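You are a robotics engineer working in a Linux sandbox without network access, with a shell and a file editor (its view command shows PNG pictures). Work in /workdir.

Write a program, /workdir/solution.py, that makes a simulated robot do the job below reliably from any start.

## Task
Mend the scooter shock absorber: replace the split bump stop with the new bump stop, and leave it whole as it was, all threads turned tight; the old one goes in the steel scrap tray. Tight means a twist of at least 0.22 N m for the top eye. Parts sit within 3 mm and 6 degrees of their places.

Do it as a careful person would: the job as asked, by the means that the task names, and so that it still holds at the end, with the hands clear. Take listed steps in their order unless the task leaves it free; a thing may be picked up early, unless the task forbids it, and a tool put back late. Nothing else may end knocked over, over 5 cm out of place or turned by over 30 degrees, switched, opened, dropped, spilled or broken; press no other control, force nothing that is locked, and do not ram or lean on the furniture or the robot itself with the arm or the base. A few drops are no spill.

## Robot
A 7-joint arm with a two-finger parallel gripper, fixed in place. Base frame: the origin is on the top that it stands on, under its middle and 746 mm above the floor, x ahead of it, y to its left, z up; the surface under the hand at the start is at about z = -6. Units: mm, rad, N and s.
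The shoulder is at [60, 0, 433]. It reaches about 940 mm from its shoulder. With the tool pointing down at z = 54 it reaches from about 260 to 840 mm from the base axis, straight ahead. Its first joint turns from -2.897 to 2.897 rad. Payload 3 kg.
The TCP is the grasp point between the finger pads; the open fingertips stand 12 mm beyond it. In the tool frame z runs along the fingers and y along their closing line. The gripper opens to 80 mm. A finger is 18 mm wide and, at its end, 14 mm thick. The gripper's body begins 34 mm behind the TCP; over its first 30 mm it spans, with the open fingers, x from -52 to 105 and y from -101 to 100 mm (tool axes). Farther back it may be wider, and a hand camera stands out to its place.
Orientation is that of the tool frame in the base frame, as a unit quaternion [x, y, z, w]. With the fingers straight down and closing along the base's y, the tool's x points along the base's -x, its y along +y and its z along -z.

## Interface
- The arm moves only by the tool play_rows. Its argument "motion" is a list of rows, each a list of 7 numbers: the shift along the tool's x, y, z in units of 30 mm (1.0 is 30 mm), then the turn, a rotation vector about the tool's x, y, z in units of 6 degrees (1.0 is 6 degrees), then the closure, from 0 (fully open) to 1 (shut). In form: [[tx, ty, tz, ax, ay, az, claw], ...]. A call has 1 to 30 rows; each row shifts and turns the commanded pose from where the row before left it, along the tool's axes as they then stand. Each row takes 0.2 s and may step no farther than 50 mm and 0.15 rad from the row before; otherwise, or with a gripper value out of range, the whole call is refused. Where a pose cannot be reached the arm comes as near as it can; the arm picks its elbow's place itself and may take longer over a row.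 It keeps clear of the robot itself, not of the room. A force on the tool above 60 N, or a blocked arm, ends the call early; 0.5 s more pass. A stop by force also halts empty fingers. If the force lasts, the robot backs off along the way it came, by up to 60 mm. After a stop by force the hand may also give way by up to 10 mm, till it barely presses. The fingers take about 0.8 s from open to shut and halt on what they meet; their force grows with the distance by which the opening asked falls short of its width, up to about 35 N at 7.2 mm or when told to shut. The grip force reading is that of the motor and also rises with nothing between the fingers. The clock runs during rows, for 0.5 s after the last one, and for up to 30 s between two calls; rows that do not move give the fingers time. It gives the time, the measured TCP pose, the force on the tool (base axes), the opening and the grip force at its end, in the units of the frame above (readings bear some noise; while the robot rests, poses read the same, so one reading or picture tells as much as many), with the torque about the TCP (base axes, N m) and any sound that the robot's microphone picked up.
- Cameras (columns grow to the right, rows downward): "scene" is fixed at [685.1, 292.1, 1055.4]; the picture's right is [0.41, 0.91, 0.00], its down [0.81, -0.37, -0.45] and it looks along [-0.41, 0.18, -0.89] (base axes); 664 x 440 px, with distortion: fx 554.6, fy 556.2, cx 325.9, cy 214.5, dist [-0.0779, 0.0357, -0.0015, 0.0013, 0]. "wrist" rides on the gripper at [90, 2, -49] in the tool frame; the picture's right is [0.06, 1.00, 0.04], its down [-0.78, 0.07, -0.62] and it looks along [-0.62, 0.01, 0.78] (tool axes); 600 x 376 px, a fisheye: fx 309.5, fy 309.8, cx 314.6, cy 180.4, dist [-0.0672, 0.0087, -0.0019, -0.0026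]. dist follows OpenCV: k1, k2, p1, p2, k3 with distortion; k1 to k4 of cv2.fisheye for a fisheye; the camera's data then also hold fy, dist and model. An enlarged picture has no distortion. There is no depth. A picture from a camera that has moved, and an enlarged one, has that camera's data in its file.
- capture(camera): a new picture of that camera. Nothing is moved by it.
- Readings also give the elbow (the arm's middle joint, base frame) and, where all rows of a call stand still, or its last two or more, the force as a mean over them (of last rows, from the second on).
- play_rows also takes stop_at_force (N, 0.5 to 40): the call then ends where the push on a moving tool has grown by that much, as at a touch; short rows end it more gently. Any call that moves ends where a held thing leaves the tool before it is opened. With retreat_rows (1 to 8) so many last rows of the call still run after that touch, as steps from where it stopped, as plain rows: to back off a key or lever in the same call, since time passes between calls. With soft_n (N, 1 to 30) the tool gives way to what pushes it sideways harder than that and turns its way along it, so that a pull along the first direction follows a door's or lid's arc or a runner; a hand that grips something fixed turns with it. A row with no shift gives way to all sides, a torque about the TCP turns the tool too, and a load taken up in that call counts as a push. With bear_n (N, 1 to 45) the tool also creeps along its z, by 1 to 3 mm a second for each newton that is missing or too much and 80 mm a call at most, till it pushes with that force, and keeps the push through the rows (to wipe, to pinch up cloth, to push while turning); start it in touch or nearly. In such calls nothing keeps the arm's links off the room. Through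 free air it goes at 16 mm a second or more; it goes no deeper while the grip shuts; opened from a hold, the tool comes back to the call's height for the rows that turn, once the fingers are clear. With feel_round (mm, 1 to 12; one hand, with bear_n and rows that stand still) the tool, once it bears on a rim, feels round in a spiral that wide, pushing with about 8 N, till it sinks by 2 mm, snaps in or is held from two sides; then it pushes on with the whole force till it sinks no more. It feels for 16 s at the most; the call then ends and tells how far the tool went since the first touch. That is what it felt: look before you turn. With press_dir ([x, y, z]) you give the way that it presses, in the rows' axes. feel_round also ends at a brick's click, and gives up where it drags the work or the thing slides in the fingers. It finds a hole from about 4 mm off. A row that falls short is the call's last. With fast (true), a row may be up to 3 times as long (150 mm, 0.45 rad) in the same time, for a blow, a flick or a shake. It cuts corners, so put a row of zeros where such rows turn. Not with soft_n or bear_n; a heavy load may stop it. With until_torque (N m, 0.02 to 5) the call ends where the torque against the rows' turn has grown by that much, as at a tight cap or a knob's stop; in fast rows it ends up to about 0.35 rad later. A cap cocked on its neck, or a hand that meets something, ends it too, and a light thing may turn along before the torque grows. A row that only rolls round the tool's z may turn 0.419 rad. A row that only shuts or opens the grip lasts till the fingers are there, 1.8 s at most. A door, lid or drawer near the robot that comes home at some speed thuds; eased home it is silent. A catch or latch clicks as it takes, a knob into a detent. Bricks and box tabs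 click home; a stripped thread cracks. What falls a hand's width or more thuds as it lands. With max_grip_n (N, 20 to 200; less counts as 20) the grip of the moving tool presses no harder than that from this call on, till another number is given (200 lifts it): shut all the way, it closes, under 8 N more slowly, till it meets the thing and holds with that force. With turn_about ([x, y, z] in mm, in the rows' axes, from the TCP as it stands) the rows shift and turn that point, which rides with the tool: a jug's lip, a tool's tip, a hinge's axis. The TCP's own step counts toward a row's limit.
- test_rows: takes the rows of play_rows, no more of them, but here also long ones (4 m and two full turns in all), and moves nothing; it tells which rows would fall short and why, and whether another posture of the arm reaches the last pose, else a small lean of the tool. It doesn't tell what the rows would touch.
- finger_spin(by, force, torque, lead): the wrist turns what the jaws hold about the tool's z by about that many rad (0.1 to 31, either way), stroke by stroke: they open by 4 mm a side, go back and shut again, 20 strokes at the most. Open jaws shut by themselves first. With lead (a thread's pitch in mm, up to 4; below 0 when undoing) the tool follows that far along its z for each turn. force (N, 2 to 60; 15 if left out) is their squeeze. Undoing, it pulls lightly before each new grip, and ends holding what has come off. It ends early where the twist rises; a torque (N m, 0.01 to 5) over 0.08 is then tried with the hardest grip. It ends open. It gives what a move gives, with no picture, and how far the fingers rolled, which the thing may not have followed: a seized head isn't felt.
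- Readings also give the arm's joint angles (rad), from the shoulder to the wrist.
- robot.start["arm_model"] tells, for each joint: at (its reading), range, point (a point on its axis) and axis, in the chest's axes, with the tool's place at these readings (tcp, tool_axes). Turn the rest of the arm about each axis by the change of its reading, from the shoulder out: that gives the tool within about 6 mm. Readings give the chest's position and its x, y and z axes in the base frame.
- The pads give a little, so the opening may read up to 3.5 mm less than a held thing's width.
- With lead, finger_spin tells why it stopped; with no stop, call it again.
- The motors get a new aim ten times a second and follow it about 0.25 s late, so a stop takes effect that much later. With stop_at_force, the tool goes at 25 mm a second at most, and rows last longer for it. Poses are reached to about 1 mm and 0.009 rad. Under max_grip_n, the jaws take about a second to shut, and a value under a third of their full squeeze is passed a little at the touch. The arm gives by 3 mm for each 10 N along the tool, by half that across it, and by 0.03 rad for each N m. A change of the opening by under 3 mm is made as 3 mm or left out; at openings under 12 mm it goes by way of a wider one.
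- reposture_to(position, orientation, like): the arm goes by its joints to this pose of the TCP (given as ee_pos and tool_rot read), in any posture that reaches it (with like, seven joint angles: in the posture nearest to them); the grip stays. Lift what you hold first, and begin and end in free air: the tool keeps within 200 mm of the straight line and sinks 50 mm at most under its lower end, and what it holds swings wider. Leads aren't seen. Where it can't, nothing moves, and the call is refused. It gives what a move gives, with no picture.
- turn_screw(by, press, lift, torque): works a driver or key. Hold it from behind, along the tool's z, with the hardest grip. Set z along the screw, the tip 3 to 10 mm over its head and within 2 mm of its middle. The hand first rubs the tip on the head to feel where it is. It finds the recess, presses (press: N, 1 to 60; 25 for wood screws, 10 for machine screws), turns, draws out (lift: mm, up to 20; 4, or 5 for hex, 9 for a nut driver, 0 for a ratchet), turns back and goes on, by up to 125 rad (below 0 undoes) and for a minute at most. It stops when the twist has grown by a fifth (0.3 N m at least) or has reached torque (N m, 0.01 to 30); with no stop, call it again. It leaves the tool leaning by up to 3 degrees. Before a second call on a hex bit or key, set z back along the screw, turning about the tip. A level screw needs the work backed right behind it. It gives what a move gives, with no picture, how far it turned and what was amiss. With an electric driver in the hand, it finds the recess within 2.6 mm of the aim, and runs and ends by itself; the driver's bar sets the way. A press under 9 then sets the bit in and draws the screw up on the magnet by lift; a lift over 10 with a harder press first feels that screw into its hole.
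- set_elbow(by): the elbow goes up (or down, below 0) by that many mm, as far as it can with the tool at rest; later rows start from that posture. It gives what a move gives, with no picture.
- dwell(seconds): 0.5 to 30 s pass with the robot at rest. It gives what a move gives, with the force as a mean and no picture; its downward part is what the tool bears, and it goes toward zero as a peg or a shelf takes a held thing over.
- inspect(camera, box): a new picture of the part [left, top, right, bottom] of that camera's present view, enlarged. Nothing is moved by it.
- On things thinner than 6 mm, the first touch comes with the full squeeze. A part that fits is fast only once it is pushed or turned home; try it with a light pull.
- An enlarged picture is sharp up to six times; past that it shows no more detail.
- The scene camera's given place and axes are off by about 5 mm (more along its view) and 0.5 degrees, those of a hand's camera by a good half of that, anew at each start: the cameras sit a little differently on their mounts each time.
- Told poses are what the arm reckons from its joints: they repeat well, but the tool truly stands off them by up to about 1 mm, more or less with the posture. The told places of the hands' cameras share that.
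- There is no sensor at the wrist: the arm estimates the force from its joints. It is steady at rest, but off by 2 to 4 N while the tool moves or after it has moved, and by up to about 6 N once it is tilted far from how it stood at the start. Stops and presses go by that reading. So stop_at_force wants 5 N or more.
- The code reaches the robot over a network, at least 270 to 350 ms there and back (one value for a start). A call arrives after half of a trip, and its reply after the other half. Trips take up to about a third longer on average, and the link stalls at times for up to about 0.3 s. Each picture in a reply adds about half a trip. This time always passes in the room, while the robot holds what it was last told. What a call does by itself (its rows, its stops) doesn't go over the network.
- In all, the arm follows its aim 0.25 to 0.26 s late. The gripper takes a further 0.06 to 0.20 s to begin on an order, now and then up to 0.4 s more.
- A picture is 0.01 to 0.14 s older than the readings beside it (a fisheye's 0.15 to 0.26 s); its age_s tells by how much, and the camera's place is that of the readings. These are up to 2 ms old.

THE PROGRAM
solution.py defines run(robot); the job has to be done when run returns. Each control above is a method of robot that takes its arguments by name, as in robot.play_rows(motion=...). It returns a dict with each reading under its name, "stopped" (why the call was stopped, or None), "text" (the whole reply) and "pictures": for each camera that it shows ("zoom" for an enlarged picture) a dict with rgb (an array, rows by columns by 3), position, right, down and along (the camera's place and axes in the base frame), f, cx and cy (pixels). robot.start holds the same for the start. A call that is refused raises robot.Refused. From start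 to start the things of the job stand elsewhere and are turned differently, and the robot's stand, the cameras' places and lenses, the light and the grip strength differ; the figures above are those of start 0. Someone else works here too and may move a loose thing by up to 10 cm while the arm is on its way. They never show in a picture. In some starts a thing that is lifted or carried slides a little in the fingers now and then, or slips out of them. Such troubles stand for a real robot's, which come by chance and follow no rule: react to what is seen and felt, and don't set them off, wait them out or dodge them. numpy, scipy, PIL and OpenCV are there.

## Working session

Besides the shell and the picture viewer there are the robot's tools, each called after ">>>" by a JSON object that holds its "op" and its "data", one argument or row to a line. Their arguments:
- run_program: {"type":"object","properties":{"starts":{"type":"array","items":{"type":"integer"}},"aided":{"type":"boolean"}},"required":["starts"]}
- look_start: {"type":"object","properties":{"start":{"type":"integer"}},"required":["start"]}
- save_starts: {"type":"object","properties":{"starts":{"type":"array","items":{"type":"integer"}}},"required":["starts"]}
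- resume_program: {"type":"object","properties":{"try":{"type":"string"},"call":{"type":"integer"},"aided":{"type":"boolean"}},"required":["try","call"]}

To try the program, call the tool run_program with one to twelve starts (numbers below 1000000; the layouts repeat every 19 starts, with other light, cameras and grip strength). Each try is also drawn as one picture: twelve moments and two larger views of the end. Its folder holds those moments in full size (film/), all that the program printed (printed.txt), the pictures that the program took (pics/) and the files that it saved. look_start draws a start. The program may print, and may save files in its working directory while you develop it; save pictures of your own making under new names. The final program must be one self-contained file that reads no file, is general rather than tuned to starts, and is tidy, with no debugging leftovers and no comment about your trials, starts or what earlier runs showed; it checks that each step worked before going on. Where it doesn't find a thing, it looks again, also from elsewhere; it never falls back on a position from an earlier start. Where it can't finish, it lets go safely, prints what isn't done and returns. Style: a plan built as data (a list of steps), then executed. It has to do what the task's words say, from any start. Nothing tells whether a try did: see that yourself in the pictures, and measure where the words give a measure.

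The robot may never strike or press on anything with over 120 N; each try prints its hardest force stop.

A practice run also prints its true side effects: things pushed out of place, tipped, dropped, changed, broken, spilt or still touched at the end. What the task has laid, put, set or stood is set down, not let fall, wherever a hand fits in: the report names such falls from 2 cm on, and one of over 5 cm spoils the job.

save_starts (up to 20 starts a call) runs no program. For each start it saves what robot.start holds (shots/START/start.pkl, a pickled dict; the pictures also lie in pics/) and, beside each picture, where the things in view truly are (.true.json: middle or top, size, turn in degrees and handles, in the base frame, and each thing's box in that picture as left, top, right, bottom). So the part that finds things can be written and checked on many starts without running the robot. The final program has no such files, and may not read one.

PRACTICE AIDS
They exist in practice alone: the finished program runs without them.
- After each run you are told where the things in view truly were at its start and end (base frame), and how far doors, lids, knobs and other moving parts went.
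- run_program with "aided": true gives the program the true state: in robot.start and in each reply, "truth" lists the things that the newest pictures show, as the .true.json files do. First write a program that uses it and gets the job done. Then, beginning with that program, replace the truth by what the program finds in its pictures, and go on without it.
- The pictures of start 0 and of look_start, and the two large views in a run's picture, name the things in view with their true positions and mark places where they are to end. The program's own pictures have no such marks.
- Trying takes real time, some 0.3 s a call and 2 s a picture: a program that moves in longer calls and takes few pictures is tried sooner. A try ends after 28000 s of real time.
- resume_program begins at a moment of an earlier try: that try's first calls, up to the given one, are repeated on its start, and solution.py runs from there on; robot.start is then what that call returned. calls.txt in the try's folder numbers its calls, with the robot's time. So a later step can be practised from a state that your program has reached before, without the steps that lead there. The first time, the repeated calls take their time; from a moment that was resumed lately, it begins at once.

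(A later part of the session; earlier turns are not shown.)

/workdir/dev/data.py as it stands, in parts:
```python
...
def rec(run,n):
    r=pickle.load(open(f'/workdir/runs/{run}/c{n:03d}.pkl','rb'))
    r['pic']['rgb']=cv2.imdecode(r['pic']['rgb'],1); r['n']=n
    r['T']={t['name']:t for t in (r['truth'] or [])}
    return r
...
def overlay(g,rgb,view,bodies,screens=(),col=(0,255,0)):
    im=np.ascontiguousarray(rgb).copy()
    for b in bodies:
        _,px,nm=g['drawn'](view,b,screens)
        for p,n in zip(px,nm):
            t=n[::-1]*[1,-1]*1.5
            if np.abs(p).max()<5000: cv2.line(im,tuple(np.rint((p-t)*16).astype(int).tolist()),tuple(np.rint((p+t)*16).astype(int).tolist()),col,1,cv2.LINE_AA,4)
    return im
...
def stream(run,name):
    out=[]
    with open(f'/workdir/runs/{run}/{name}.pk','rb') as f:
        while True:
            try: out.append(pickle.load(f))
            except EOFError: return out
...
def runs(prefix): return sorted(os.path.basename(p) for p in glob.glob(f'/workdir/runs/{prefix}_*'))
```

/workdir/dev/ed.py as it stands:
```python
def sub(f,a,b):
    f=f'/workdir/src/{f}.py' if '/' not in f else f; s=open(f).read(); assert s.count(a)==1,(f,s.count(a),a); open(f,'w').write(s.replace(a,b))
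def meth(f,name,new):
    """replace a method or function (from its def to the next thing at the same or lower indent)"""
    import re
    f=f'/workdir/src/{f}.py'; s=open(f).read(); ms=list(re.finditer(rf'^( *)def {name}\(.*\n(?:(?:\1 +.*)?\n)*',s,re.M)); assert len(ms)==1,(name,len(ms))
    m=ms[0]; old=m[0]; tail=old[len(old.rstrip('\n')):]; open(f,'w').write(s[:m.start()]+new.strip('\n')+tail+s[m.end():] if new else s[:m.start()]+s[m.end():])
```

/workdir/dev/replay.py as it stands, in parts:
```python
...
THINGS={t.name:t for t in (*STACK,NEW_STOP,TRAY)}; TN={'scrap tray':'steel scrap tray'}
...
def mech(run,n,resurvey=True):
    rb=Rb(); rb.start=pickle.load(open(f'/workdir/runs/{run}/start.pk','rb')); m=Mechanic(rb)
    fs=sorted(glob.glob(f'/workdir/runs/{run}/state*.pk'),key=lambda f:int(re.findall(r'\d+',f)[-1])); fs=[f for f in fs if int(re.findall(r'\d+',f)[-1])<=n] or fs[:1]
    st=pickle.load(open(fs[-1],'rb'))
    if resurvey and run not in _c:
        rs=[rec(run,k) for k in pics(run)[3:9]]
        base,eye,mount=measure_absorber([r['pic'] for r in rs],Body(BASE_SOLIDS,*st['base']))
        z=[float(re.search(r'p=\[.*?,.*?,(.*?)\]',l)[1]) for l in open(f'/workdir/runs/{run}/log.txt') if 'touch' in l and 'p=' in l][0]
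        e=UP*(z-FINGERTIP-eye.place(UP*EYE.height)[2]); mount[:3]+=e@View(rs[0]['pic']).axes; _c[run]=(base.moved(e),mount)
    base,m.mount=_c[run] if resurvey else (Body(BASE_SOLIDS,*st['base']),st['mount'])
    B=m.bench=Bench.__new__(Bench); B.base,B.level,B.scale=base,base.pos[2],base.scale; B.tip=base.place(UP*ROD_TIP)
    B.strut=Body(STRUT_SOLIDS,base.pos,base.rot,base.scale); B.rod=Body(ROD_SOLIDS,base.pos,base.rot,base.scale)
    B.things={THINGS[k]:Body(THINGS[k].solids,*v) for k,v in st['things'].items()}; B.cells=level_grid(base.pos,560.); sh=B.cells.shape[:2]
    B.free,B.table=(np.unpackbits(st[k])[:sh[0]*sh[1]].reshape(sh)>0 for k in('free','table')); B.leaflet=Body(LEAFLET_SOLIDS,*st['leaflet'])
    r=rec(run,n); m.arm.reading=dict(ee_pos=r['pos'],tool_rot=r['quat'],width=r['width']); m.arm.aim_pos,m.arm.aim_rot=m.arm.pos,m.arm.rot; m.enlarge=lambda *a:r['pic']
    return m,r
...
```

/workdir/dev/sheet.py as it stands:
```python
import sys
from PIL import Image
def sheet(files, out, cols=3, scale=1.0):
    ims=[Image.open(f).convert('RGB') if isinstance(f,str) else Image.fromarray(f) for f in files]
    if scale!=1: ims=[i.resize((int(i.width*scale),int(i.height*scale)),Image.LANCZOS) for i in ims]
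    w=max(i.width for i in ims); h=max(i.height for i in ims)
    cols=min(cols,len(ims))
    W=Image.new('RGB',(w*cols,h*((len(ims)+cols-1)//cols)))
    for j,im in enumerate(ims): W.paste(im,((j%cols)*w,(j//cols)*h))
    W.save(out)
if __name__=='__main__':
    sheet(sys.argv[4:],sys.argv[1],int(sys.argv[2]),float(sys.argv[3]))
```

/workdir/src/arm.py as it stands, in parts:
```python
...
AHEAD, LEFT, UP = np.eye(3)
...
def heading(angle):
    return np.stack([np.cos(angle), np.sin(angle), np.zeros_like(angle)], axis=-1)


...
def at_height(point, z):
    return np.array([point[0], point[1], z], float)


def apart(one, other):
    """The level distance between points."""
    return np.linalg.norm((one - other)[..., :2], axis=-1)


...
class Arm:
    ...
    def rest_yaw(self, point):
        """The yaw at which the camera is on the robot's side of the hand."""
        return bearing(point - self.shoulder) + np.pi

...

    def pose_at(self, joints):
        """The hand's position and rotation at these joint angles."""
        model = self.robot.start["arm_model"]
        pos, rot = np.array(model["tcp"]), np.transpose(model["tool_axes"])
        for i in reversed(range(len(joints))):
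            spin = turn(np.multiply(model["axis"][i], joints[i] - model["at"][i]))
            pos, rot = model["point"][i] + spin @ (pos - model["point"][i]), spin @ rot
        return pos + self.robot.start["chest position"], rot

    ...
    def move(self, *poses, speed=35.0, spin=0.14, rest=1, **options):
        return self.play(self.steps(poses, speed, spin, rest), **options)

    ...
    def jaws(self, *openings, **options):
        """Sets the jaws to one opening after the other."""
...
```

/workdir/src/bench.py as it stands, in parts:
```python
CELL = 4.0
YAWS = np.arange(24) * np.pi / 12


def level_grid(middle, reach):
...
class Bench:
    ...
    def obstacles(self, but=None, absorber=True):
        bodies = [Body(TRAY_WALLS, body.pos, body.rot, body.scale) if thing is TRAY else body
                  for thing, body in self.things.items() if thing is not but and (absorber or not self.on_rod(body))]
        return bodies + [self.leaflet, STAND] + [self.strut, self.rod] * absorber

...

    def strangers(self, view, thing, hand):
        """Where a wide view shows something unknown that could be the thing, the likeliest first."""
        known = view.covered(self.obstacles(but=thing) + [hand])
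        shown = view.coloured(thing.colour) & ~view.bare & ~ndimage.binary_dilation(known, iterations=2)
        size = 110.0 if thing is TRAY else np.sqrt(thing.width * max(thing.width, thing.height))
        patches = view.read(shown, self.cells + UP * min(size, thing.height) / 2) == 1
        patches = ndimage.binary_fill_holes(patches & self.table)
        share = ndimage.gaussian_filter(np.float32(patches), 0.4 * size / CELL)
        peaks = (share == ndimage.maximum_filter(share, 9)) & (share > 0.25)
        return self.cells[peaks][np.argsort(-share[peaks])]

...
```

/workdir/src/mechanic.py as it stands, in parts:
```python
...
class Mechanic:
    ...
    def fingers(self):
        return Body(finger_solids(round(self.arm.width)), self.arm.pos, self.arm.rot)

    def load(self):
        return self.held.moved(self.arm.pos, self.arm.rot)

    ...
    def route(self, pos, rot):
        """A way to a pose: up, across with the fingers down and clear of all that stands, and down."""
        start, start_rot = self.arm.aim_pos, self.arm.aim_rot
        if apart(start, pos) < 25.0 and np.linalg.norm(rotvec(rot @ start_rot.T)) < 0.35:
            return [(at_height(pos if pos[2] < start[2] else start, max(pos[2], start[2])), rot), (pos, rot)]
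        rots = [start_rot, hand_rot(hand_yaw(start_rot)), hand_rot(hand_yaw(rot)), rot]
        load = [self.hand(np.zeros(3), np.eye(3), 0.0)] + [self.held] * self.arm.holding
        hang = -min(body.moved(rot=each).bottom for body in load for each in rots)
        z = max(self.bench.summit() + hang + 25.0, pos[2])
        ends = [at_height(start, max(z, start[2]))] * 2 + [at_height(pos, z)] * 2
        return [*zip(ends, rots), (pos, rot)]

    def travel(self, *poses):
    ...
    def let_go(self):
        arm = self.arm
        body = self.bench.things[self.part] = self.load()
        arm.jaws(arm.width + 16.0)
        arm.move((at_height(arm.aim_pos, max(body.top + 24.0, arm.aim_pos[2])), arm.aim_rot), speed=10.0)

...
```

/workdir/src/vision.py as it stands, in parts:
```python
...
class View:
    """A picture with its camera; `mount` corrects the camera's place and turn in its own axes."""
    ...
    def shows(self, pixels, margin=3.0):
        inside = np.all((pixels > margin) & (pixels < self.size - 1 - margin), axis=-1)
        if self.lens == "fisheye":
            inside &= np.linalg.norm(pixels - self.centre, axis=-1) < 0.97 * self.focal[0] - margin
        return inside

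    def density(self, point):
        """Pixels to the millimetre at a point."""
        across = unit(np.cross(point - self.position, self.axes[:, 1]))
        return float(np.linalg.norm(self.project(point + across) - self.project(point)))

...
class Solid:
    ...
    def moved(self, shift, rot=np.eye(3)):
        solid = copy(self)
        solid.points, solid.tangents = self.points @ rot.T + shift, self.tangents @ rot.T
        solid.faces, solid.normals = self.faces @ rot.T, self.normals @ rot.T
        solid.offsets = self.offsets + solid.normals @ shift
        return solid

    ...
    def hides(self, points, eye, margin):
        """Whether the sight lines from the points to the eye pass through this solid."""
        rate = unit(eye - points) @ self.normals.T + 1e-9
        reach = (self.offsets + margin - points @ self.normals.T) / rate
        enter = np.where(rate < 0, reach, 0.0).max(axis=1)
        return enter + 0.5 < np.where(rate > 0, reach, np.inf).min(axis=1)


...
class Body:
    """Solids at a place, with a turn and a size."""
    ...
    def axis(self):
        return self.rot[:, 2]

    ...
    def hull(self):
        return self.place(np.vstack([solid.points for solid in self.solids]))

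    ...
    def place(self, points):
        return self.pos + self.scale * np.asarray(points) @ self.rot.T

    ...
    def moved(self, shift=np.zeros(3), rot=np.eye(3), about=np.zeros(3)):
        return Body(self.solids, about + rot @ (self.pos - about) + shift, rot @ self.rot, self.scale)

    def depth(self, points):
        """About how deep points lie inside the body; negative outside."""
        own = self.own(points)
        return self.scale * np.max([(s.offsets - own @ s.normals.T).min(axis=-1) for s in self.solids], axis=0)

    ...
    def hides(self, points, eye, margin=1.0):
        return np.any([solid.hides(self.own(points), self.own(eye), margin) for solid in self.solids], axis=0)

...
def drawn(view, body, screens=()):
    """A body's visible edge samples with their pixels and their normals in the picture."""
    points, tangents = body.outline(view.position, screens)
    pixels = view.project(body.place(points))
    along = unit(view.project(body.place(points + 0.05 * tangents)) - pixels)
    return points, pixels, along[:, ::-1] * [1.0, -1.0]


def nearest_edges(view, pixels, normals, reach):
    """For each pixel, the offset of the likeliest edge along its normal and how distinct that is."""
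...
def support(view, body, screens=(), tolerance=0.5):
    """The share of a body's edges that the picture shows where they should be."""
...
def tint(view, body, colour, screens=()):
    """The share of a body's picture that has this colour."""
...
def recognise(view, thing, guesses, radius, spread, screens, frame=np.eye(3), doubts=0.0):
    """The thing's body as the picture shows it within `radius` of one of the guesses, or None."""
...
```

View /workdir/runs/043_start4/film.png

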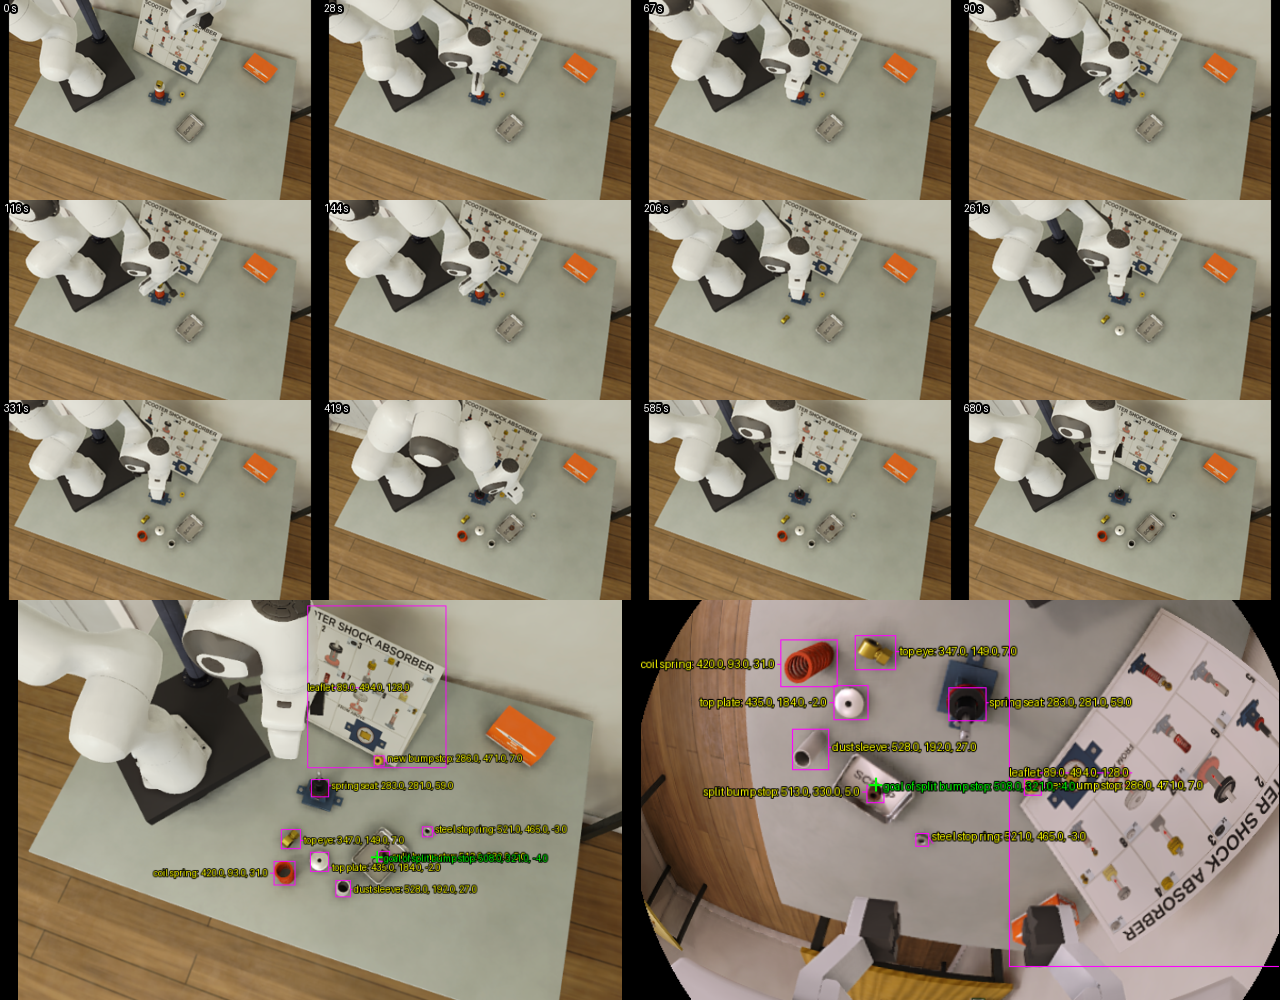

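```bash
cd /workdir && sed -n 235,360p src/vision.py; cat dev/drops.py; sed -n 1,110p dev/hooks.py | cut -c1-260
```

```text
    profile = 0.0
    for aside in (-3.0, -1.5, 0.0, 1.5, 3.0):
        grid = (pixels + along * aside)[:, None] + normals[:, None] * offsets[:, None]
        profile = profile + cv2.remap(view.lab, grid.astype(np.float32), None, cv2.INTER_LINEAR,
                                      borderMode=cv2.BORDER_REPLICATE) / 5.0
    slope = np.linalg.norm(profile[:, 2:] - profile[:, :-2], axis=2) / 2.0
    before, here, after = slope[:, :-2], slope[:, 1:-1], slope[:, 2:]
    distinct = np.where((here >= before) & (here > after), here ** 2 / (here ** 2 + 1.0), 0.0)
    best = (np.arange(len(pixels)), (distinct * np.exp(-(offsets[2:-2] / reach) ** 2)).argmax(axis=1))
    fraction = (after - before)[best] / np.maximum(2 * (2 * here - before - after)[best], 1e-6)
    return offsets[2:-2][best[1]] + np.clip(fraction, -0.5, 0.5), distinct[best]


def support(view, body, screens=(), tolerance=0.5):
    """The share of a body's edges that the picture shows where they should be."""
    _, pixels, normals = drawn(view, body, screens)
    shown = view.shows(pixels)
    if shown.sum() < 0.35 * len(body.outline(view.position)[0]):
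        return 0.0
    reach = max(1.5, tolerance * view.density(body.middle))
    offset, distinct = nearest_edges(view, pixels[shown], normals[shown], reach)
    return float(np.mean((np.abs(offset) < reach) * np.clip(2 * distinct - 0.4, 0, 1)))


def snap(views, body, spread, slack=1.0, frame=np.eye(3), screens=(), mount=np.zeros(6)):
    """Pulls a body's edges onto those of the pictures.

    `spread` tells how far its shift and turn (in the axes `frame`), its size and the camera's
    mount may be off. Returns the fitted body and mount.
    """
    spread = np.r_[spread, np.zeros(13 - len(spread))]
    free = np.flatnonzero(spread)
    change = np.r_[np.zeros(7), mount]

    def changed(by):
        return Body(body.solids, body.pos + frame @ by[:3], turn(frame @ by[3:6]) @ body.rot,
                    body.scale * (1 + by[6]))

    def seen(view, points, by):
        return view.pixels((view.local(changed(by).place(points)) - by[7:10]) @ turn(by[10:]))

    for reach in slack * np.array([2.0, 1.5, 1.0, 0.6, 0.4, 0.4]):
        rows, wants = [np.eye(len(free))], [-change[free] / spread[free]]
        for view in views:
            points, pixels, normals = drawn(view, changed(change), screens)
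            shown = view.shows(pixels)
            if not shown.any():
                continue
            points, normals = points[shown], normals[shown]
            pixels = seen(view, points, change)
            span = max(2.0, reach * view.density(body.middle))
            offset, distinct = nearest_edges(view, pixels, normals, span)
            weight = np.sqrt(distinct / (1 + (2 * offset / span) ** 2)) / span
            slopes = [((seen(view, points, change + 0.01 * spread * np.eye(13)[i]) - pixels) * normals).sum(axis=1)
                      for i in free]
            rows.append(100 * np.column_stack(slopes) * weight[:, None])
            wants.append(offset * weight)
        change[free] += spread[free] * np.linalg.lstsq(np.vstack(rows), np.concatenate(wants), rcond=None)[0]
    return changed(change), change[7:]


def slide(view, guesses, radius, cell=0.8, screens=()):
    """Slides each guessed body's outline over the picture; returns the scores and where the middles end."""
    density = view.density(guesses[0].middle)
    zoom = min(1.0, 1.0 / (cell * density))
    lab = cv2.resize(view.lab, None, fx=zoom, fy=zoom, interpolation=cv2.INTER_AREA)
    gx, gy = (cv2.Sobel(lab, cv2.CV_32F, *order, scale=0.125) for order in ((1, 0), (0, 1)))
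    slopes = [np.linalg.norm(gx * np.cos(a) + gy * np.sin(a), axis=2) for a in np.arange(12) * np.pi / 12]
    span = int(radius * density * zoom) + 1
    maps = []
    for i, slope in enumerate(slopes):
        edge = np.maximum(slope - 2 * slopes[i - 6] - 0.3, 0.0).astype(np.float32)
        maps.append(np.pad(cv2.GaussianBlur(edge / (edge + 1.5), (0, 0), 0.7), span))
    scores, middles = [], []
    for body in guesses:
        _, pixels, normals = drawn(view, body, screens)
        shown = view.shows(pixels, 1.0 / zoom)
        bins = np.rint(bearing(normals.T) * 12 / np.pi).astype(int) % 12
        score = np.zeros((2 * span + 1, 2 * span + 1), np.float32)
        for (col, row), i in zip(((pixels[shown] + 0.5) * zoom).astype(int), bins[shown]):
            score += maps[i][row:row + 2 * span + 1, col:col + 2 * span + 1]
        best = np.array(np.unravel_index(score.argmax(), score.shape))[::-1]
        scores.append(score.max() / max(shown.sum(), 0.7 * len(shown), 30))
        middles.append(view.project(body.middle) + (best - span) / zoom)
    return np.array(scores), np.array(middles)


def tint(view, body, colour, screens=()):
    """The share of a body's picture that has this colour."""
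    core = body.middle + 0.88 * (body.hull - body.middle)
    for screen in screens:
        core = core[~screen.hides(core, view.position)]
    values = view.read(view.coloured(colour), core)
    return np.sum(values == 1) / max(np.isfinite(values).sum(), 1)


def recognise(view, thing, guesses, radius, spread, screens, frame=np.eye(3), doubts=0.0):
    """The thing's body as the picture shows it within `radius` of one of the guesses, or None."""
    scores, middles = slide(view, guesses, radius, 0.8 * thing.slack, screens)
    ways, doubts = frame * spread[:3], np.broadcast_to(doubts, len(guesses))
    best, best_score = None, thing.least_support
    for i in np.argsort(scores * (doubts - 1.0))[:7]:
        body = guesses[i]
        for _ in range(3):
            pixel = view.project(body.middle)
            slopes = 100 * (view.project(body.middle + 0.01 * ways.T) - pixel).T
            body = body.moved(ways @ np.linalg.lstsq(slopes, middles[i] - pixel, rcond=None)[0])
        body, _ = snap([view], body, spread, thing.slack, frame, screens)
        score = support(view, body, screens, 0.5 * thing.slack) * (1.0 - doubts[i])
        if score > best_score and tint(view, body, thing.colour, screens) > 0.5:
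            best, best_score = body, score
    return best


def triangulate(views, guesses, radius, screens=()):
    """The guess that fits all the views best, moved to where their sight lines meet."""
    slides = [slide(view, guesses, radius, 1.2, screens) for view in views]
    best = np.sum([scores for scores, _ in slides], axis=0).argmax()
    rays = [view.ray(middles[best]) for view, (_, middles) in zip(views, slides)]
    across = [np.eye(3) - np.outer(ray, ray) for ray in rays]
    middle = np.linalg.solve(sum(across), sum(a @ view.position for a, view in zip(across, views)))
    return guesses[best].moved(middle - guesses[best].middle)


# ---- dev: let go of parts in mid-carry
_D = dict(rng=None, left=2, p=0.17, only=None)
_play = Arm.play
def _drop_play(self, steps, **options):
    if _D['rng'] is None:
        _D['rng'] = np.random.default_rng(int(abs(sum(self.robot.start['ee_pos'])) * 10))
    rg = _D['rng']
    level = sum(np.linalg.norm((self.aim_rot @ s)[:2]) for s, _ in steps)
    if self.holding and not options and len(steps) > 12 and level > 100 and _D['left'] and rg.random() < _D['p']:
        _D['left'] -= 1
        k = int(rg.integers(2, len(steps) - 3))
        if k > 25:
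            _play(self, steps[:k - 10]); steps = steps[k - 10:]; k = 10
        rows = self.rows(steps[:k + 2])
        for r in rows[k:]: r[6] = 1 - min(self.width + 14, 80) / 80
        _L[0].note('DROP at row', k, 'of', len(steps))
        self.reading = self.robot.play_rows(motion=rows)
        self.aim_pos, self.aim_rot, self.holding = self.pos, self.rot, False
        raise Slipped('(dev drop)')
    return _play(self, steps, **options)
Arm.play = _drop_play

_park = Mechanic.park
def _scen_park(m, *a):
    arm, B, rg = m.arm, m.bench, _D['rng']
    sc = _D.setdefault('sc', int(abs(sum(m.robot.start['ee_pos'])) * 10) % 3)
    if not _D.get('used'):
        if sc == 0 and m.part is EYE:
            _D['used'] = 1; _L[0].note('DROP eye back'); arm.jaws(40.0); raise Slipped('(dev back)')
        if sc == 1 and m.part is PLATE:
            _D['used'] = 1; _L[0].note('DROP flip')
            o = m.choose([Option(0, s + UP * 60, hand_rot(y, 1.9), 60) for s in islice(B.parking_spots(arm.shoulder, 45.), 8) for y in YAWS] + [Option(50, s + UP * 190, hand_rot(y, 1.9), 60) for s in islice(B.parking_spots(arm.shoulder, 45.), 8) for y in YAWS], B.obstacles())
            m.go(o.pos, o.rot); arm.jaws(70.0); raise Slipped('(dev flip)')
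        if sc == 2 and m.part in (SPRING, SLEEVE, EYE) and rg.random() < .5:
            _D['used'] = 1; _L[0].note('DROP near strut')
            o = m.choose([Option(rg.random() * 100, *m.pose_over(B.base.pos + heading(a) * 85 + UP * 15, y, 0.9), arm.width + 20) for a in YAWS[::2] for y in YAWS[::2]], B.obstacles())
            m.go(o.pos, o.rot); arm.jaws(arm.width + 20); raise Slipped('(dev near)')
    return _park(m, *a)
Mechanic.park = _scen_park


# ---- dev hooks
import traceback as _tb
_TN = {'scrap tray': 'steel scrap tray'}
_L = [None]; _stat = {}
def _f(a, n=1): return str(np.round(np.asarray(a, float), n).tolist()).replace(', ', ',')
_recognise = recognise
def recognise(view, thing, guesses, radius, spread, screens, *a):
    b = _recognise(view, thing, guesses, radius, spread, screens, *a); slack = thing.slack; colour = thing.colour
    _stat['sup'] = None if b is None else (round(support(view, b, screens, 0.5 * slack), 2), round(float(tint(view, b, colour, screens)), 2))
    return b
def _tell(tag, thing, b):
    t = _L[0].fresh.get(_TN.get(thing.name, thing.name))
    ts = 'unseen' if t is None else f"true {_f(t['centre'],0)} yaw {t['yaw']:.0f} tilt {t['tilt']}".replace('.0', '')
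    if b is None: _L[0].note(tag, thing.name, 'NONE', ts); return
    c = b.place(UP * thing.height / 2)
    _L[0].note(tag, thing.name, 'err', _f(c - t['centre']) if t else _f(c), f"yaw {np.degrees(bearing(b.rot[:, 0])):.1f} tilt {np.degrees(np.arccos(np.clip(b.axis[2], -1, 1))):.1f}", _stat.get('sup'), ts)
    _pickle.dump(dict(n=_L[0].n, tag=tag, thing=thing.name, pos=b.pos, rot=b.rot, scale=b.scale), open('fits.pk', 'ab'))
def _wrap(name, after=None, before=None):
    fn = getattr(Mechanic, name)
    def call(self, *a, **k):
        if before: before(self, *a, **k)
        try: r = fn(self, *a, **k)
        except Failed as e:
            if not getattr(e, 'told', 0): _L[0].note('FAILED in', name, e); e.told = 1
            raise
        if after: after(self, r, *a, **k)
        return r
    setattr(Mechanic, name, call)
def _asked(m, tag, thing, extra):
    _pickle.dump(dict(n=_L[0].n + 1, tag=tag, thing=thing.name, extra=extra), open('asks.pk', 'ab'))
_wrap('find_on_table', lambda m, r, th, p: _tell('TABLE', th, r), lambda m, th, p: _asked(m, 'TABLE', th, p))
_wrap('find_on_rod', lambda m, r, th, u: _tell('ROD' + ('' if r is None else _f(r.pos - m.bench.seated(th).pos)), th, r), lambda m, th, u: _asked(m, 'ROD', th, u))
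def _h0(m): _stat['held'] = m.held; _asked(m, 'HAND', m.part, (m.held.pos, m.held.rot))
_wrap('find_in_hand', lambda m, r: _tell('HAND' + _f(m.held.pos - _stat['held'].pos) + _f(np.degrees(lean_for(m.held.axis) - lean_for(_stat['held'].axis))), m.part, m.held.moved(m.arm.pos, m.arm.rot)), _h0)
_wrap('choose', lambda m, r, o, ob: _L[0].note('CHOSE', _f(r.pos), 'twist', _f(m.arm.twist(r.pos, hand_yaw(r.rot)), 2), 'lean', _f(lean_for(r.rot[2]), 2), 'open', round(r.opening), 'room', round(min(m.hand(*r[1:4]).gap(b) for b in ob)), '' if r.square else 'AS
for _n in ('take', 'lift', 'park', 'put_on_rod', 'unscrew', 'screw_home', 'take_stock', 'recover', 'let_go'):
    _wrap(_n, None, lambda m, *a, _n=_n, **k: _L[0].note('>', _n, *[getattr(x, 'name', x) for x in a]))
_wrap('screw_home', lambda m, r: _L[0].note('BORNE', m.arm.torque, 'yaw', round(np.degrees(hand_yaw(m.arm.rot)), 1)))
def _plain(b): return (b.pos, b.rot, b.scale)
def _step(title, fn):
    def call(m, *a):
        _L[0].note('STEP', title, 'call', _L[0].n, 'free_run', m.free_run)
        if m.bench:
            B = m.bench
            _pickle.dump(dict(title=title, mount=m.mount, base=_plain(B.base), leaflet=_plain(B.leaflet), free=np.packbits(B.free), table=np.packbits(B.table), things={t.name: _plain(b) for t, b in B.things.items()}, free_run=m.free_run, aim=(m.arm.aim_pos, m.
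        try: fn(m, *a)
        except Failed as e:
            _L[0].note('STEPFAIL', title, e); raise
        if fn.__name__ == 'survey':
            T = _L[0].truth; B = m.bench
            _L[0].note('SURVEY tip', _f(B.tip), 'level', _f(B.level), 'scale', _f(B.scale, 4), 'yaw', _f(np.degrees(bearing(B.base.rot[:, 0]))), 'tilt', _f(B.base.axis[:2], 4), 'mount', _f(m.mount, 3))
            if 'top plate' in T:
                tb = T['new bump stop']['foot_top_z'][0]; p = T['top plate']
                _L[0].note('SURVEY err xy', _f((B.tip - p['centre'])[:2]), 'level', _f(B.level - tb), 'plate', _f(B.seated(PLATE).place(UP * 5.75)[2] - np.mean(p['foot_top_z'])), 'yaw', p['yaw'], 'leaflet', _f(B.leaflet.own(np.array(T['leaflet']['centre'])), 0
    return call
PLAN = [(t, _step(t, f), *p) for t, f, *p in PLAN]
_run = run
def run(robot):
    _L[0] = Logged(robot)
    _pickle.dump({k: v for k, v in robot.start.items()}, open('start.pk', 'wb'))
    try: _run(_L[0])
    except Exception:
        _L[0].note('CRASH', _tb.format_exc()); print(_tb.format_exc()[-700:])
```

```bash
cd /workdir && sed -n '/STEP fit the dust/,/^295 /p' runs/043_start14/log.txt | grep test_rows | cut -c1-250; sed -n '/STEP fit the dust/,/STEPFAIL/p' runs/043_start1/log.txt | grep test_rows | head -4 | cut -c1-330
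```

```text
291 test_rows [13] every row is in reach
294 test_rows [3] every row is in reach
267 test_rows [25] would fall short: row 12, 13, 14, 15, 16, 17, 18, 19, 20, 21, 22, 23, 24, 25 (row 12: the arm is stretched; short by 27.0 mm and 0.0 rad; no clear posture reaches the last pose from here)
268 test_rows [24] would fall short: row 12, 13, 14, 15, 16, 17, 18, 19, 20, 21, 22, 23, 24 (row 12: the arm is stretched; short by 27.0 mm and 0.0 rad; no clear posture reaches the last pose from here)
269 test_rows [23] would fall short: row 12, 13, 14, 15, 16, 17, 18, 19, 20, 21, 22, 23 (row 12: the arm is stretched; short by 27.0 mm and 0.0 rad; no clear posture reaches the last pose from here)
270 test_rows [21] would fall short: row 12 (row 12: the arm is stretched; short by 11.0 mm and 0.0 rad; another posture of the arm reaches the last pose)
```

```bash
cd /workdir/dev && cat data.py | head -40; cat > t54.py <<'E'
from replay import *
def asks(run):
    f=open(f'/workdir/runs/{run}/asks.pk','rb'); A=[]
    while 1:
        try: A.append(pickle.load(f))
        except EOFError: return A
if __name__=='__main__':
    A=[a for a in asks('043_start4') if a['thing']=='new bump stop' and 225<a['n']<260 and a['tag']=='TABLE']
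    ims=[]
    for a in A:
        print(a['n'],a['extra']); ims.append(cv2.resize(rec('043_start4',a['n'])['pic']['rgb'],(300,300)))
    while len(ims)%4: ims.append(ims[0]*0)
    cv2.imwrite('o.png',np.vstack([np.hstack(ims[i:i+4]) for i in range(0,len(ims),4)])[...,::-1])
E
python3 t54.py
```

```text
import pickle, re, sys, glob, os
import numpy as np, cv2
sys.path.insert(0,'/workdir/dev')
from sheet import sheet
def lib(*names):
    g={'__name__':'lib'}
    for n in names: exec(compile(open(f'/workdir/src/{n}.py').read(),n+'.py','exec'),g)
    return g
def rec(run,n):
    r=pickle.load(open(f'/workdir/runs/{run}/c{n:03d}.pkl','rb'))
    r['pic']['rgb']=cv2.imdecode(r['pic']['rgb'],1); r['n']=n
    r['T']={t['name']:t for t in (r['truth'] or [])}
    return r
def tagged(run,tag):
    out=[];n=None
    for l in open(f'/workdir/runs/{run}/log.txt'):
        m=re.match(r'(\d+) pic',l)
        if m: n=int(m[1])
        if l.strip()=='# zoom '+tag: out.append(rec(run,n))
    return out
def overlay(g,rgb,view,bodies,screens=(),col=(0,255,0)):
    im=np.ascontiguousarray(rgb).copy()
    for b in bodies:
        _,px,nm=g['drawn'](view,b,screens)
        for p,n in zip(px,nm):
            t=n[::-1]*[1,-1]*1.5
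            if np.abs(p).max()<5000: cv2.line(im,tuple(np.rint((p-t)*16).astype(int).tolist()),tuple(np.rint((p+t)*16).astype(int).tolist()),col,1,cv2.LINE_AA,4)
    return im
RUNS=['008_start0']+[f'011_start{i}' for i in (1,2,6,8,9,14,16,26)]
def pics(run):
    return sorted(int(f[-7:-4]) if f[-8]=='c' else int(f[-8:-4]) for f in glob.glob(f'/workdir/runs/{run}/c*.pkl'))
def stream(run,name):
    out=[]
    with open(f'/workdir/runs/{run}/{name}.pk','rb') as f:
        while True:
            try: out.append(pickle.load(f))
            except EOFError: return out
ALL=('arm','vision','things','bench','mechanic')
def runs(prefix): return sorted(os.path.basename(p) for p in glob.glob(f'/workdir/runs/{prefix}_*'))
236 [291.3 464.6  -8.3]
239 [ 347.3 -207.4   -8.3]
242 [291.3 464.6  -8.3]
245 [ 327.3 -211.4   -8.3]
248 [291.3 464.6  -8.3]
251 [ 307.3 -211.4   -8.3]
252 [ 343.3 -183.4   -8.3]
255 [ 307.3 -215.4   -8.3]
```

View /workdir/dev/o.png

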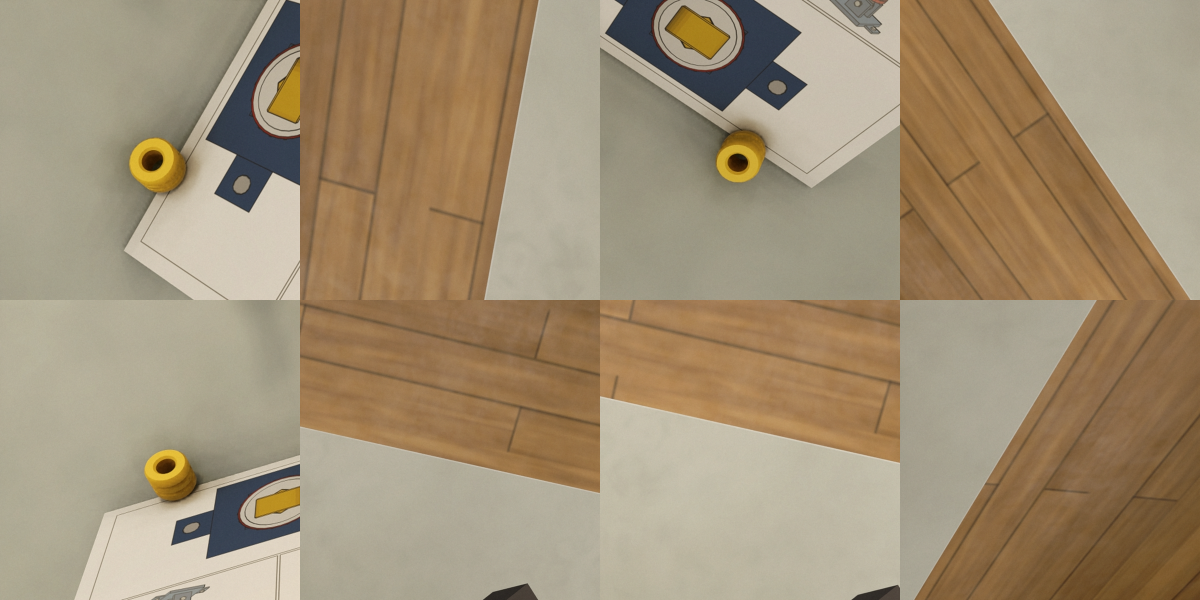

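```bash
cd /workdir/dev && python3 - <<'E'
from ed import *
sub('bench','''    def strangers(self, view, thing, hand):''','''    def leanings(self, part, point):
        """The ways in which a part can lean, with its lowest edge on the table."""
        bodies = [Body(part.solids, point, rot, self.scale) for rot in ANY_TURNS]
        return [body.moved(at_height(point - body.middle, self.level - body.bottom)) for body in bodies]

    def strangers(self, view, thing, hand):''')
sub('bench','''YAWS = np.arange(24) * np.pi / 12
''','''YAWS = np.arange(24) * np.pi / 12
ANY_TURNS = Rotation.random(400, 0).as_matrix()
''')
sub('mechanic','''        ends = [at_height(start, max(z, start[2]))] * 2 + [at_height(pos, z)] * 2
        return [*zip(ends, rots), (pos, rot)]
''','''        first, last = at_height(start, max(z, start[2])), at_height(pos, z)
        return [*zip([first, self.arm.drawn_in(first), self.arm.drawn_in(last), last], rots), (pos, rot)]
''')
sub('arm','''    def pose_at(self, joints):''','''    def drawn_in(self, point):
        """The nearest point that the hand reaches with its fingers down."""
        return point + heading(self.rest_yaw(point)) * max(apart(point, self.shoulder) - 760.0, 0.0)

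    def pose_at(self, joints):''')
sub('mechanic','''        arm.jaws(arm.width + 16.0)
        arm.move((at_height(arm.aim_pos, max(body.top''','''        arm.jaws(max(arm.width + 16.0, np.ptp(self.held.hull[:, 1]) + 8.0))     # a squashed part springs back
        arm.move((at_height(arm.aim_pos, max(body.top''')
E
cat > t55.py <<'E'
"""tilted fallback on recorded TABLE asks that found nothing"""
from replay import *
from multiprocessing import Pool
from dataclasses import replace
def jobs():
    J=[]
    for run in sum([runs(p) for p in sys.argv[1:]],[]):
        if not os.path.exists(f'/workdir/runs/{run}/asks.pk') or not os.path.exists(f'/workdir/runs/{run}/start.pk'): continue
        none=set();n=None
        for l in open(f'/workdir/runs/{run}/log.txt'):
            m=re.match(r'(\d+) pic',l)
            if m: n=int(m[1])
            if '# TABLE' in l and 'NONE' in l: none.add(n)
        A=[a for a in stream(run,'asks') if a['tag']=='TABLE' and a['n'] in none and a['thing']!='scrap tray']
        J+=[(run,a) for a in A[:25]]
    return J
def one(j):
    run,a=j
    try: m,r=mech(run,a['n'],False)
    except Exception as e: return None
    th=THINGS[a['thing']]; p=a['extra']; B=m.bench
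    near=max(b.depth(at_height(p,B.level+5)) for b in B.obstacles(but=th))
    if near<-50: return None
    G=B.leanings(th,p); v=View(r['pic'],m.mount)
    scr=[b for b in [m.fingers(),*B.obstacles(but=th)] if b.hides(G[0].hull,v.position,20.).any()]
    b=recognise(v,replace(th,least_support=.4),G,20.,[8,8,1.5,.15,.15,.2],scr)
    t=r['T'].get(th.name); d=999 if t is None else apart(np.array(t['centre']),p)
    if b is None: return (0,run,a['n'],th.name,round(near),round(d),None,None,t and t['tilt'])
    return (round(support(v,b,scr),2),run,a['n'],th.name,round(near),round(d),t and round(np.linalg.norm(b.place(UP*th.height/2)-t['centre']),1),round(np.degrees(np.arccos(b.axis[2]))),t and t['tilt'],round(float(tint(v,b,th.colour,scr)),2))
if __name__=='__main__':
    cv2.setNumThreads(1); J=jobs(); print(len(J),flush=True)
    R=[r for r in Pool(2).map(one,J,4) if r]; pickle.dump(R,open('t55.pk','wb')); print(len(R))
    print('TRUE'); print(*[r for r in R if r[5]<30][:40],sep='\n')
    print('FALSE'); print(*sorted([r for r in R if r[5]>=30],reverse=True,key=lambda r:r[0])[:20],sep='\n')
E
time timeout 560 python3 t55.py 043 034 021 019 018 016 015 | sed 's/np.float64//g'
```

```text
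266
153
TRUE
(0.79, '043_start4', 236, 'new bump stop', -15, 8, (1.6), 43, 139, 0.89)
(0.79, '043_start4', 242, 'new bump stop', -15, 8, (1.1), 42, 139, 0.87)
(0.82, '043_start4', 248, 'new bump stop', -15, 8, (0.9), 41, 139, 0.91)
(0.76, '043_start4', 270, 'new bump stop', -15, 8, (1.6), 41, 139, 0.9)
(0.8, '043_start4', 276, 'new bump stop', -15, 8, (1.1), 41, 139, 0.87)
(0.83, '043_start4', 282, 'new bump stop', -15, 8, (0.9), 41, 139, 0.91)
(0.76, '043_start4', 304, 'new bump stop', -15, 8, (1.7), 41, 139, 0.9)
(0.75, '043_start4', 310, 'new bump stop', -15, 8, (1.3), 42, 139, 0.88)
(0.82, '043_start4', 316, 'new bump stop', -12, 6, (1.2), 41, 139, 0.9)
(0.75, '043_start4', 321, 'new bump stop', -16, 11, (3.7), 27, 139, 0.87)
(0, '034_start7078', 241, 'new bump stop', -34, 2, None, None, 0)
(0, '021_start42', 236, 'new bump stop', -47, 1, None, None, 0)
(0, '016_start23', 269, 'split bump stop', -40, 1, None, None, 180)
(0.82, '015_start1', 182, 'coil spring', -28, 1, (1.1), 90, 90, 0.71)
(0.81, '015_start1', 183, 'coil spring', -29, 5, (1.2), 90, 90, 0.7)
(0.82, '015_start1', 212, 'coil spring', -28, 1, (1.2), 90, 90, 0.71)
(0.81, '015_start1', 213, 'coil spring', -28, 9, (1.2), 90, 90, 0.69)
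(0.82, '015_start16', 241, 'steel stop ring', 3, 5, (11.7), 174, 0, 1.0)
(0.85, '015_start3', 450, 'top eye', -18, 2, (2.3), 93, 93, 0.67)
(0.83, '015_start3', 458, 'top eye', -18, 3, (2.2), 93, 93, 0.67)
(0.84, '015_start3', 466, 'top eye', -18, 3, (2.6), 93, 93, 0.69)
(0.83, '015_start3', 474, 'top eye', -18, 3, (2.3), 93, 93, 0.65)
(0.83, '015_start3', 482, 'top eye', -18, 3, (2.3), 93, 93, 0.66)
(0.86, '015_start3', 492, 'top eye', -21, 3, (2.2), 97, 93, 0.64)
(0.76, '015_start7', 176, 'top eye', -50, 1, (2.1), 83, 86, 0.91)
FALSE
(0.87, '015_start16', 269, 'steel stop ring', -21, 134, (100.8), 110, 0, 1.0)
(0.86, '015_start4', 452, 'dust sleeve', -33, 999, None, 77, None, 1.0)
(0.83, '015_start12', 287, 'dust sleeve', -17, 999, None, 92, None, 1.0)
(0.83, '015_start12', 288, 'dust sleeve', -13, 999, None, 88, None, 1.0)
(0.83, '015_start12', 329, 'dust sleeve', -17, 999, None, 92, None, 1.0)
(0.82, '043_start14', 341, 'dust sleeve', -23, 209, (425.4), 65, 90, 1.0)
(0.77, '015_start16', 191, 'steel stop ring', -12, 227, (216.0), 95, 0, 1.0)
(0.75, '015_start4', 451, 'dust sleeve', -17, 999, None, 59, None, 0.82)
(0.72, '043_start14', 349, 'dust sleeve', -22, 171, (405.9), 66, 90, 1.0)
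(0.71, '043_start14', 340, 'dust sleeve', -20, 235, (433.1), 117, 90, 0.86)
(0.68, '015_start4', 450, 'dust sleeve', -24, 999, None, 60, None, 0.83)
(0.65, '016_start19', 160, 'top plate', -39, 271, (301.3), 107, 0, 1.0)
(0.64, '015_start4', 445, 'dust sleeve', -16, 999, None, 71, None, 0.94)
(0.62, '015_start12', 301, 'dust sleeve', -26, 999, None, 62, None, 1.0)
(0.61, '043_start1', 163, 'dust sleeve', -22, 220, (214.5), 103, 90, 1.0)
(0.61, '043_start14', 336, 'dust sleeve', -22, 171, (413.4), 70, 90, 0.89)
(0.61, '034_start7078', 380, 'top plate', 2, 303, (298.9), 93, 0, 0.84)
(0.61, '016_start35', 187, 'steel stop ring', -40, 204, (208.4), 72, 0, 1.0)
(0.61, '015_start4', 327, 'steel stop ring', -23, 999, None, 106, None, 0.92)
(0.6, '043_start14', 344, 'dust sleeve', -22, 333, (495.6), 109, 90, 1.0)
real	1m2.836s
user	2m1.871s
sys	0m0.872s
```

```bash
cd /workdir/dev && cat > t56.py <<'E'
from replay import *
from dataclasses import replace
R=pickle.load(open('t55.pk','rb')); ims=[]
for s,run,n,name,*_ in sorted([r for r in R if r[5]>=30],reverse=True,key=lambda r:r[0])[:12]:
    a=[a for a in stream(run,'asks') if a['n']==n][0]; m,r=mech(run,n,False); th=THINGS[name]; B=m.bench
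    G=B.leanings(th,a['extra']); v=View(r['pic'],m.mount)
    scr=[b for b in [m.fingers(),*B.obstacles(but=th)] if b.hides(G[0].hull,v.position,20.).any()]
    b=recognise(v,replace(th,least_support=.4),G,20.,[8,8,1.5,.15,.15,.2],scr)
    im=overlay(g,r['pic']['rgb'],v,[b],scr); cv2.putText(im,f'{run} {name} {s}',(5,22),0,.7,(255,0,0),2); ims.append(cv2.resize(im,(320,320)))
cv2.imwrite('o.png',np.vstack([np.hstack(ims[i:i+4]) for i in range(0,len(ims),4)])[...,::-1])
E
python3 t56.py
```

```text
(no output)
```

View /workdir/dev/o.png

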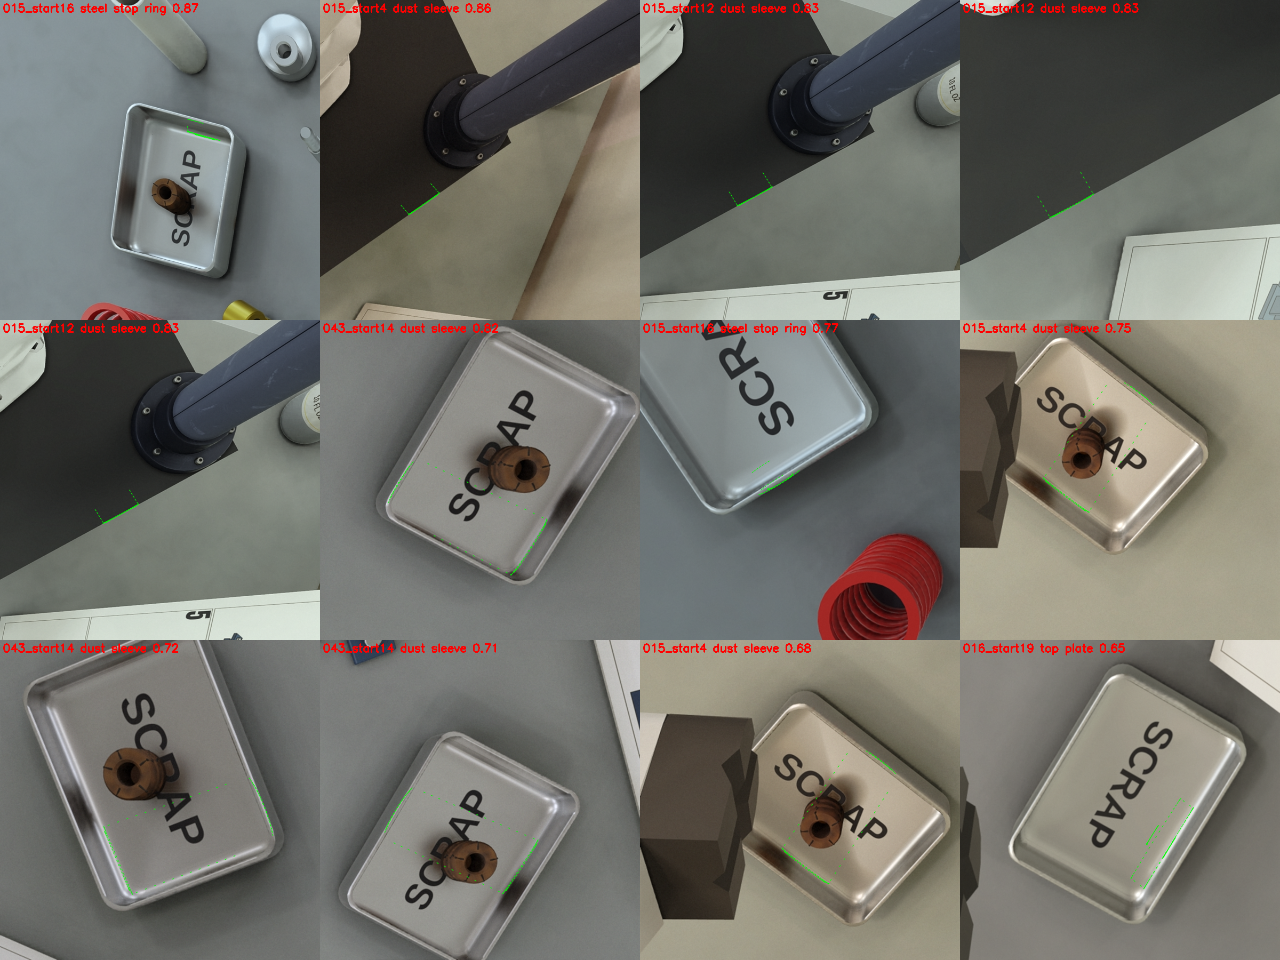

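```bash
cd /workdir/dev && cat > t57.py <<'E'
"""worst-direction support of true and false finds"""
from replay import *
from multiprocessing import Pool
from dataclasses import replace
def worst(view,body,screens,tolerance=.5):
    _,px,nm=drawn(view,body,screens); s=view.shows(px); px,nm=px[s],nm[s]
    reach=max(1.5,tolerance*view.density(body.middle)); off,dis=nearest_edges(view,px,nm,reach)
    w=(np.abs(off)<reach)*np.clip(2*dis-.4,0,1)
    return round(float(np.linalg.eigvals(np.linalg.solve(nm.T@nm,nm.T*w@nm)).real.min()),2),round(float(w.mean()),2)
def true(run):
    out=[]
    for f in stream(run,'fits'):
        m,r=mech(run,f['n'],False); th=THINGS[f['thing']]; b=Body(th.solids,f['pos'],f['rot'],f['scale']); v=View(r['pic'],m.mount); B=m.bench
        scr={'TABLE':[m.fingers(),*[x for x in B.obstacles(but=th)]],'ROD':[B.rod,m.fingers()],'HAND':[m.fingers()]}[re.match('[A-Z]+',f['tag'])[0]]
        scr=[s for s in scr if s.hides(b.hull,v.position,5.).any()]
        try: out.append((*worst(v,b,scr,.5*th.slack),f['tag'][:3],th.name,run,f['n']))
        except Exception as e: pass
    return out
if __name__=='__main__':
    cv2.setNumThreads(1)
    R=pickle.load(open('t55.pk','rb')); o=[]
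    for s,run,n,name,*_ in sorted([r for r in R if r[5]>=30],reverse=True,key=lambda r:r[0])[:16]:
        a=[a for a in stream(run,'asks') if a['n']==n][0]; m,r=mech(run,n,False); th=THINGS[name]; B=m.bench
        G=B.leanings(th,a['extra']); v=View(r['pic'],m.mount)
        scr=[b for b in [m.fingers(),*B.obstacles(but=th)] if b.hides(G[0].hull,v.position,20.).any()]
        o.append(worst(v,recognise(v,replace(th,least_support=.4),G,20.,[8,8,1.5,.15,.15,.2],scr),scr))
    print('false',o)
    T=sum(Pool(2).map(true,runs('043')+runs('034')+runs('021')),[]); print(len(T)); print(*sorted(T)[:14],sep='\n')
E
time python3 t57.py
```

```text
false [(0.25, 0.87), (0.03, 0.86), (0.01, 0.83), (0.02, 0.83), (0.01, 0.83), (0.49, 0.82), (0.32, 0.77), (0.27, 0.75), (0.47, 0.72), (0.15, 0.71), (0.19, 0.68), (0.01, 0.65), (0.48, 0.64), (0.42, 0.62), (0.2, 0.61), (0.22, 0.61)]
1848
(0.33, 0.59, 'TAB', 'scrap tray', '043_start0', 222)
(0.35, 0.41, 'HAN', 'top plate', '043_start54', 391)
(0.38, 0.61, 'HAN', 'new bump stop', '043_start0', 272)
(0.42, 0.63, 'HAN', 'new bump stop', '034_start389', 241)
(0.43, 0.59, 'HAN', 'new bump stop', '043_start34', 276)
(0.45, 0.66, 'HAN', 'new bump stop', '043_start56', 240)
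(0.46, 0.64, 'HAN', 'new bump stop', '034_start281', 237)
(0.46, 0.66, 'HAN', 'new bump stop', '043_start3', 225)
(0.47, 0.64, 'HAN', 'new bump stop', '034_start33', 227)
(0.47, 0.65, 'HAN', 'new bump stop', '021_start47', 238)
(0.49, 0.67, 'HAN', 'new bump stop', '043_start8', 224)
(0.5, 0.65, 'HAN', 'new bump stop', '021_start52', 226)
(0.5, 0.66, 'TAB', 'scrap tray', '034_start332', 29)
(0.51, 0.64, 'HAN', 'new bump stop', '043_start28', 242)
real	1m15.416s
user	1m58.798s
sys	0m6.780s
```

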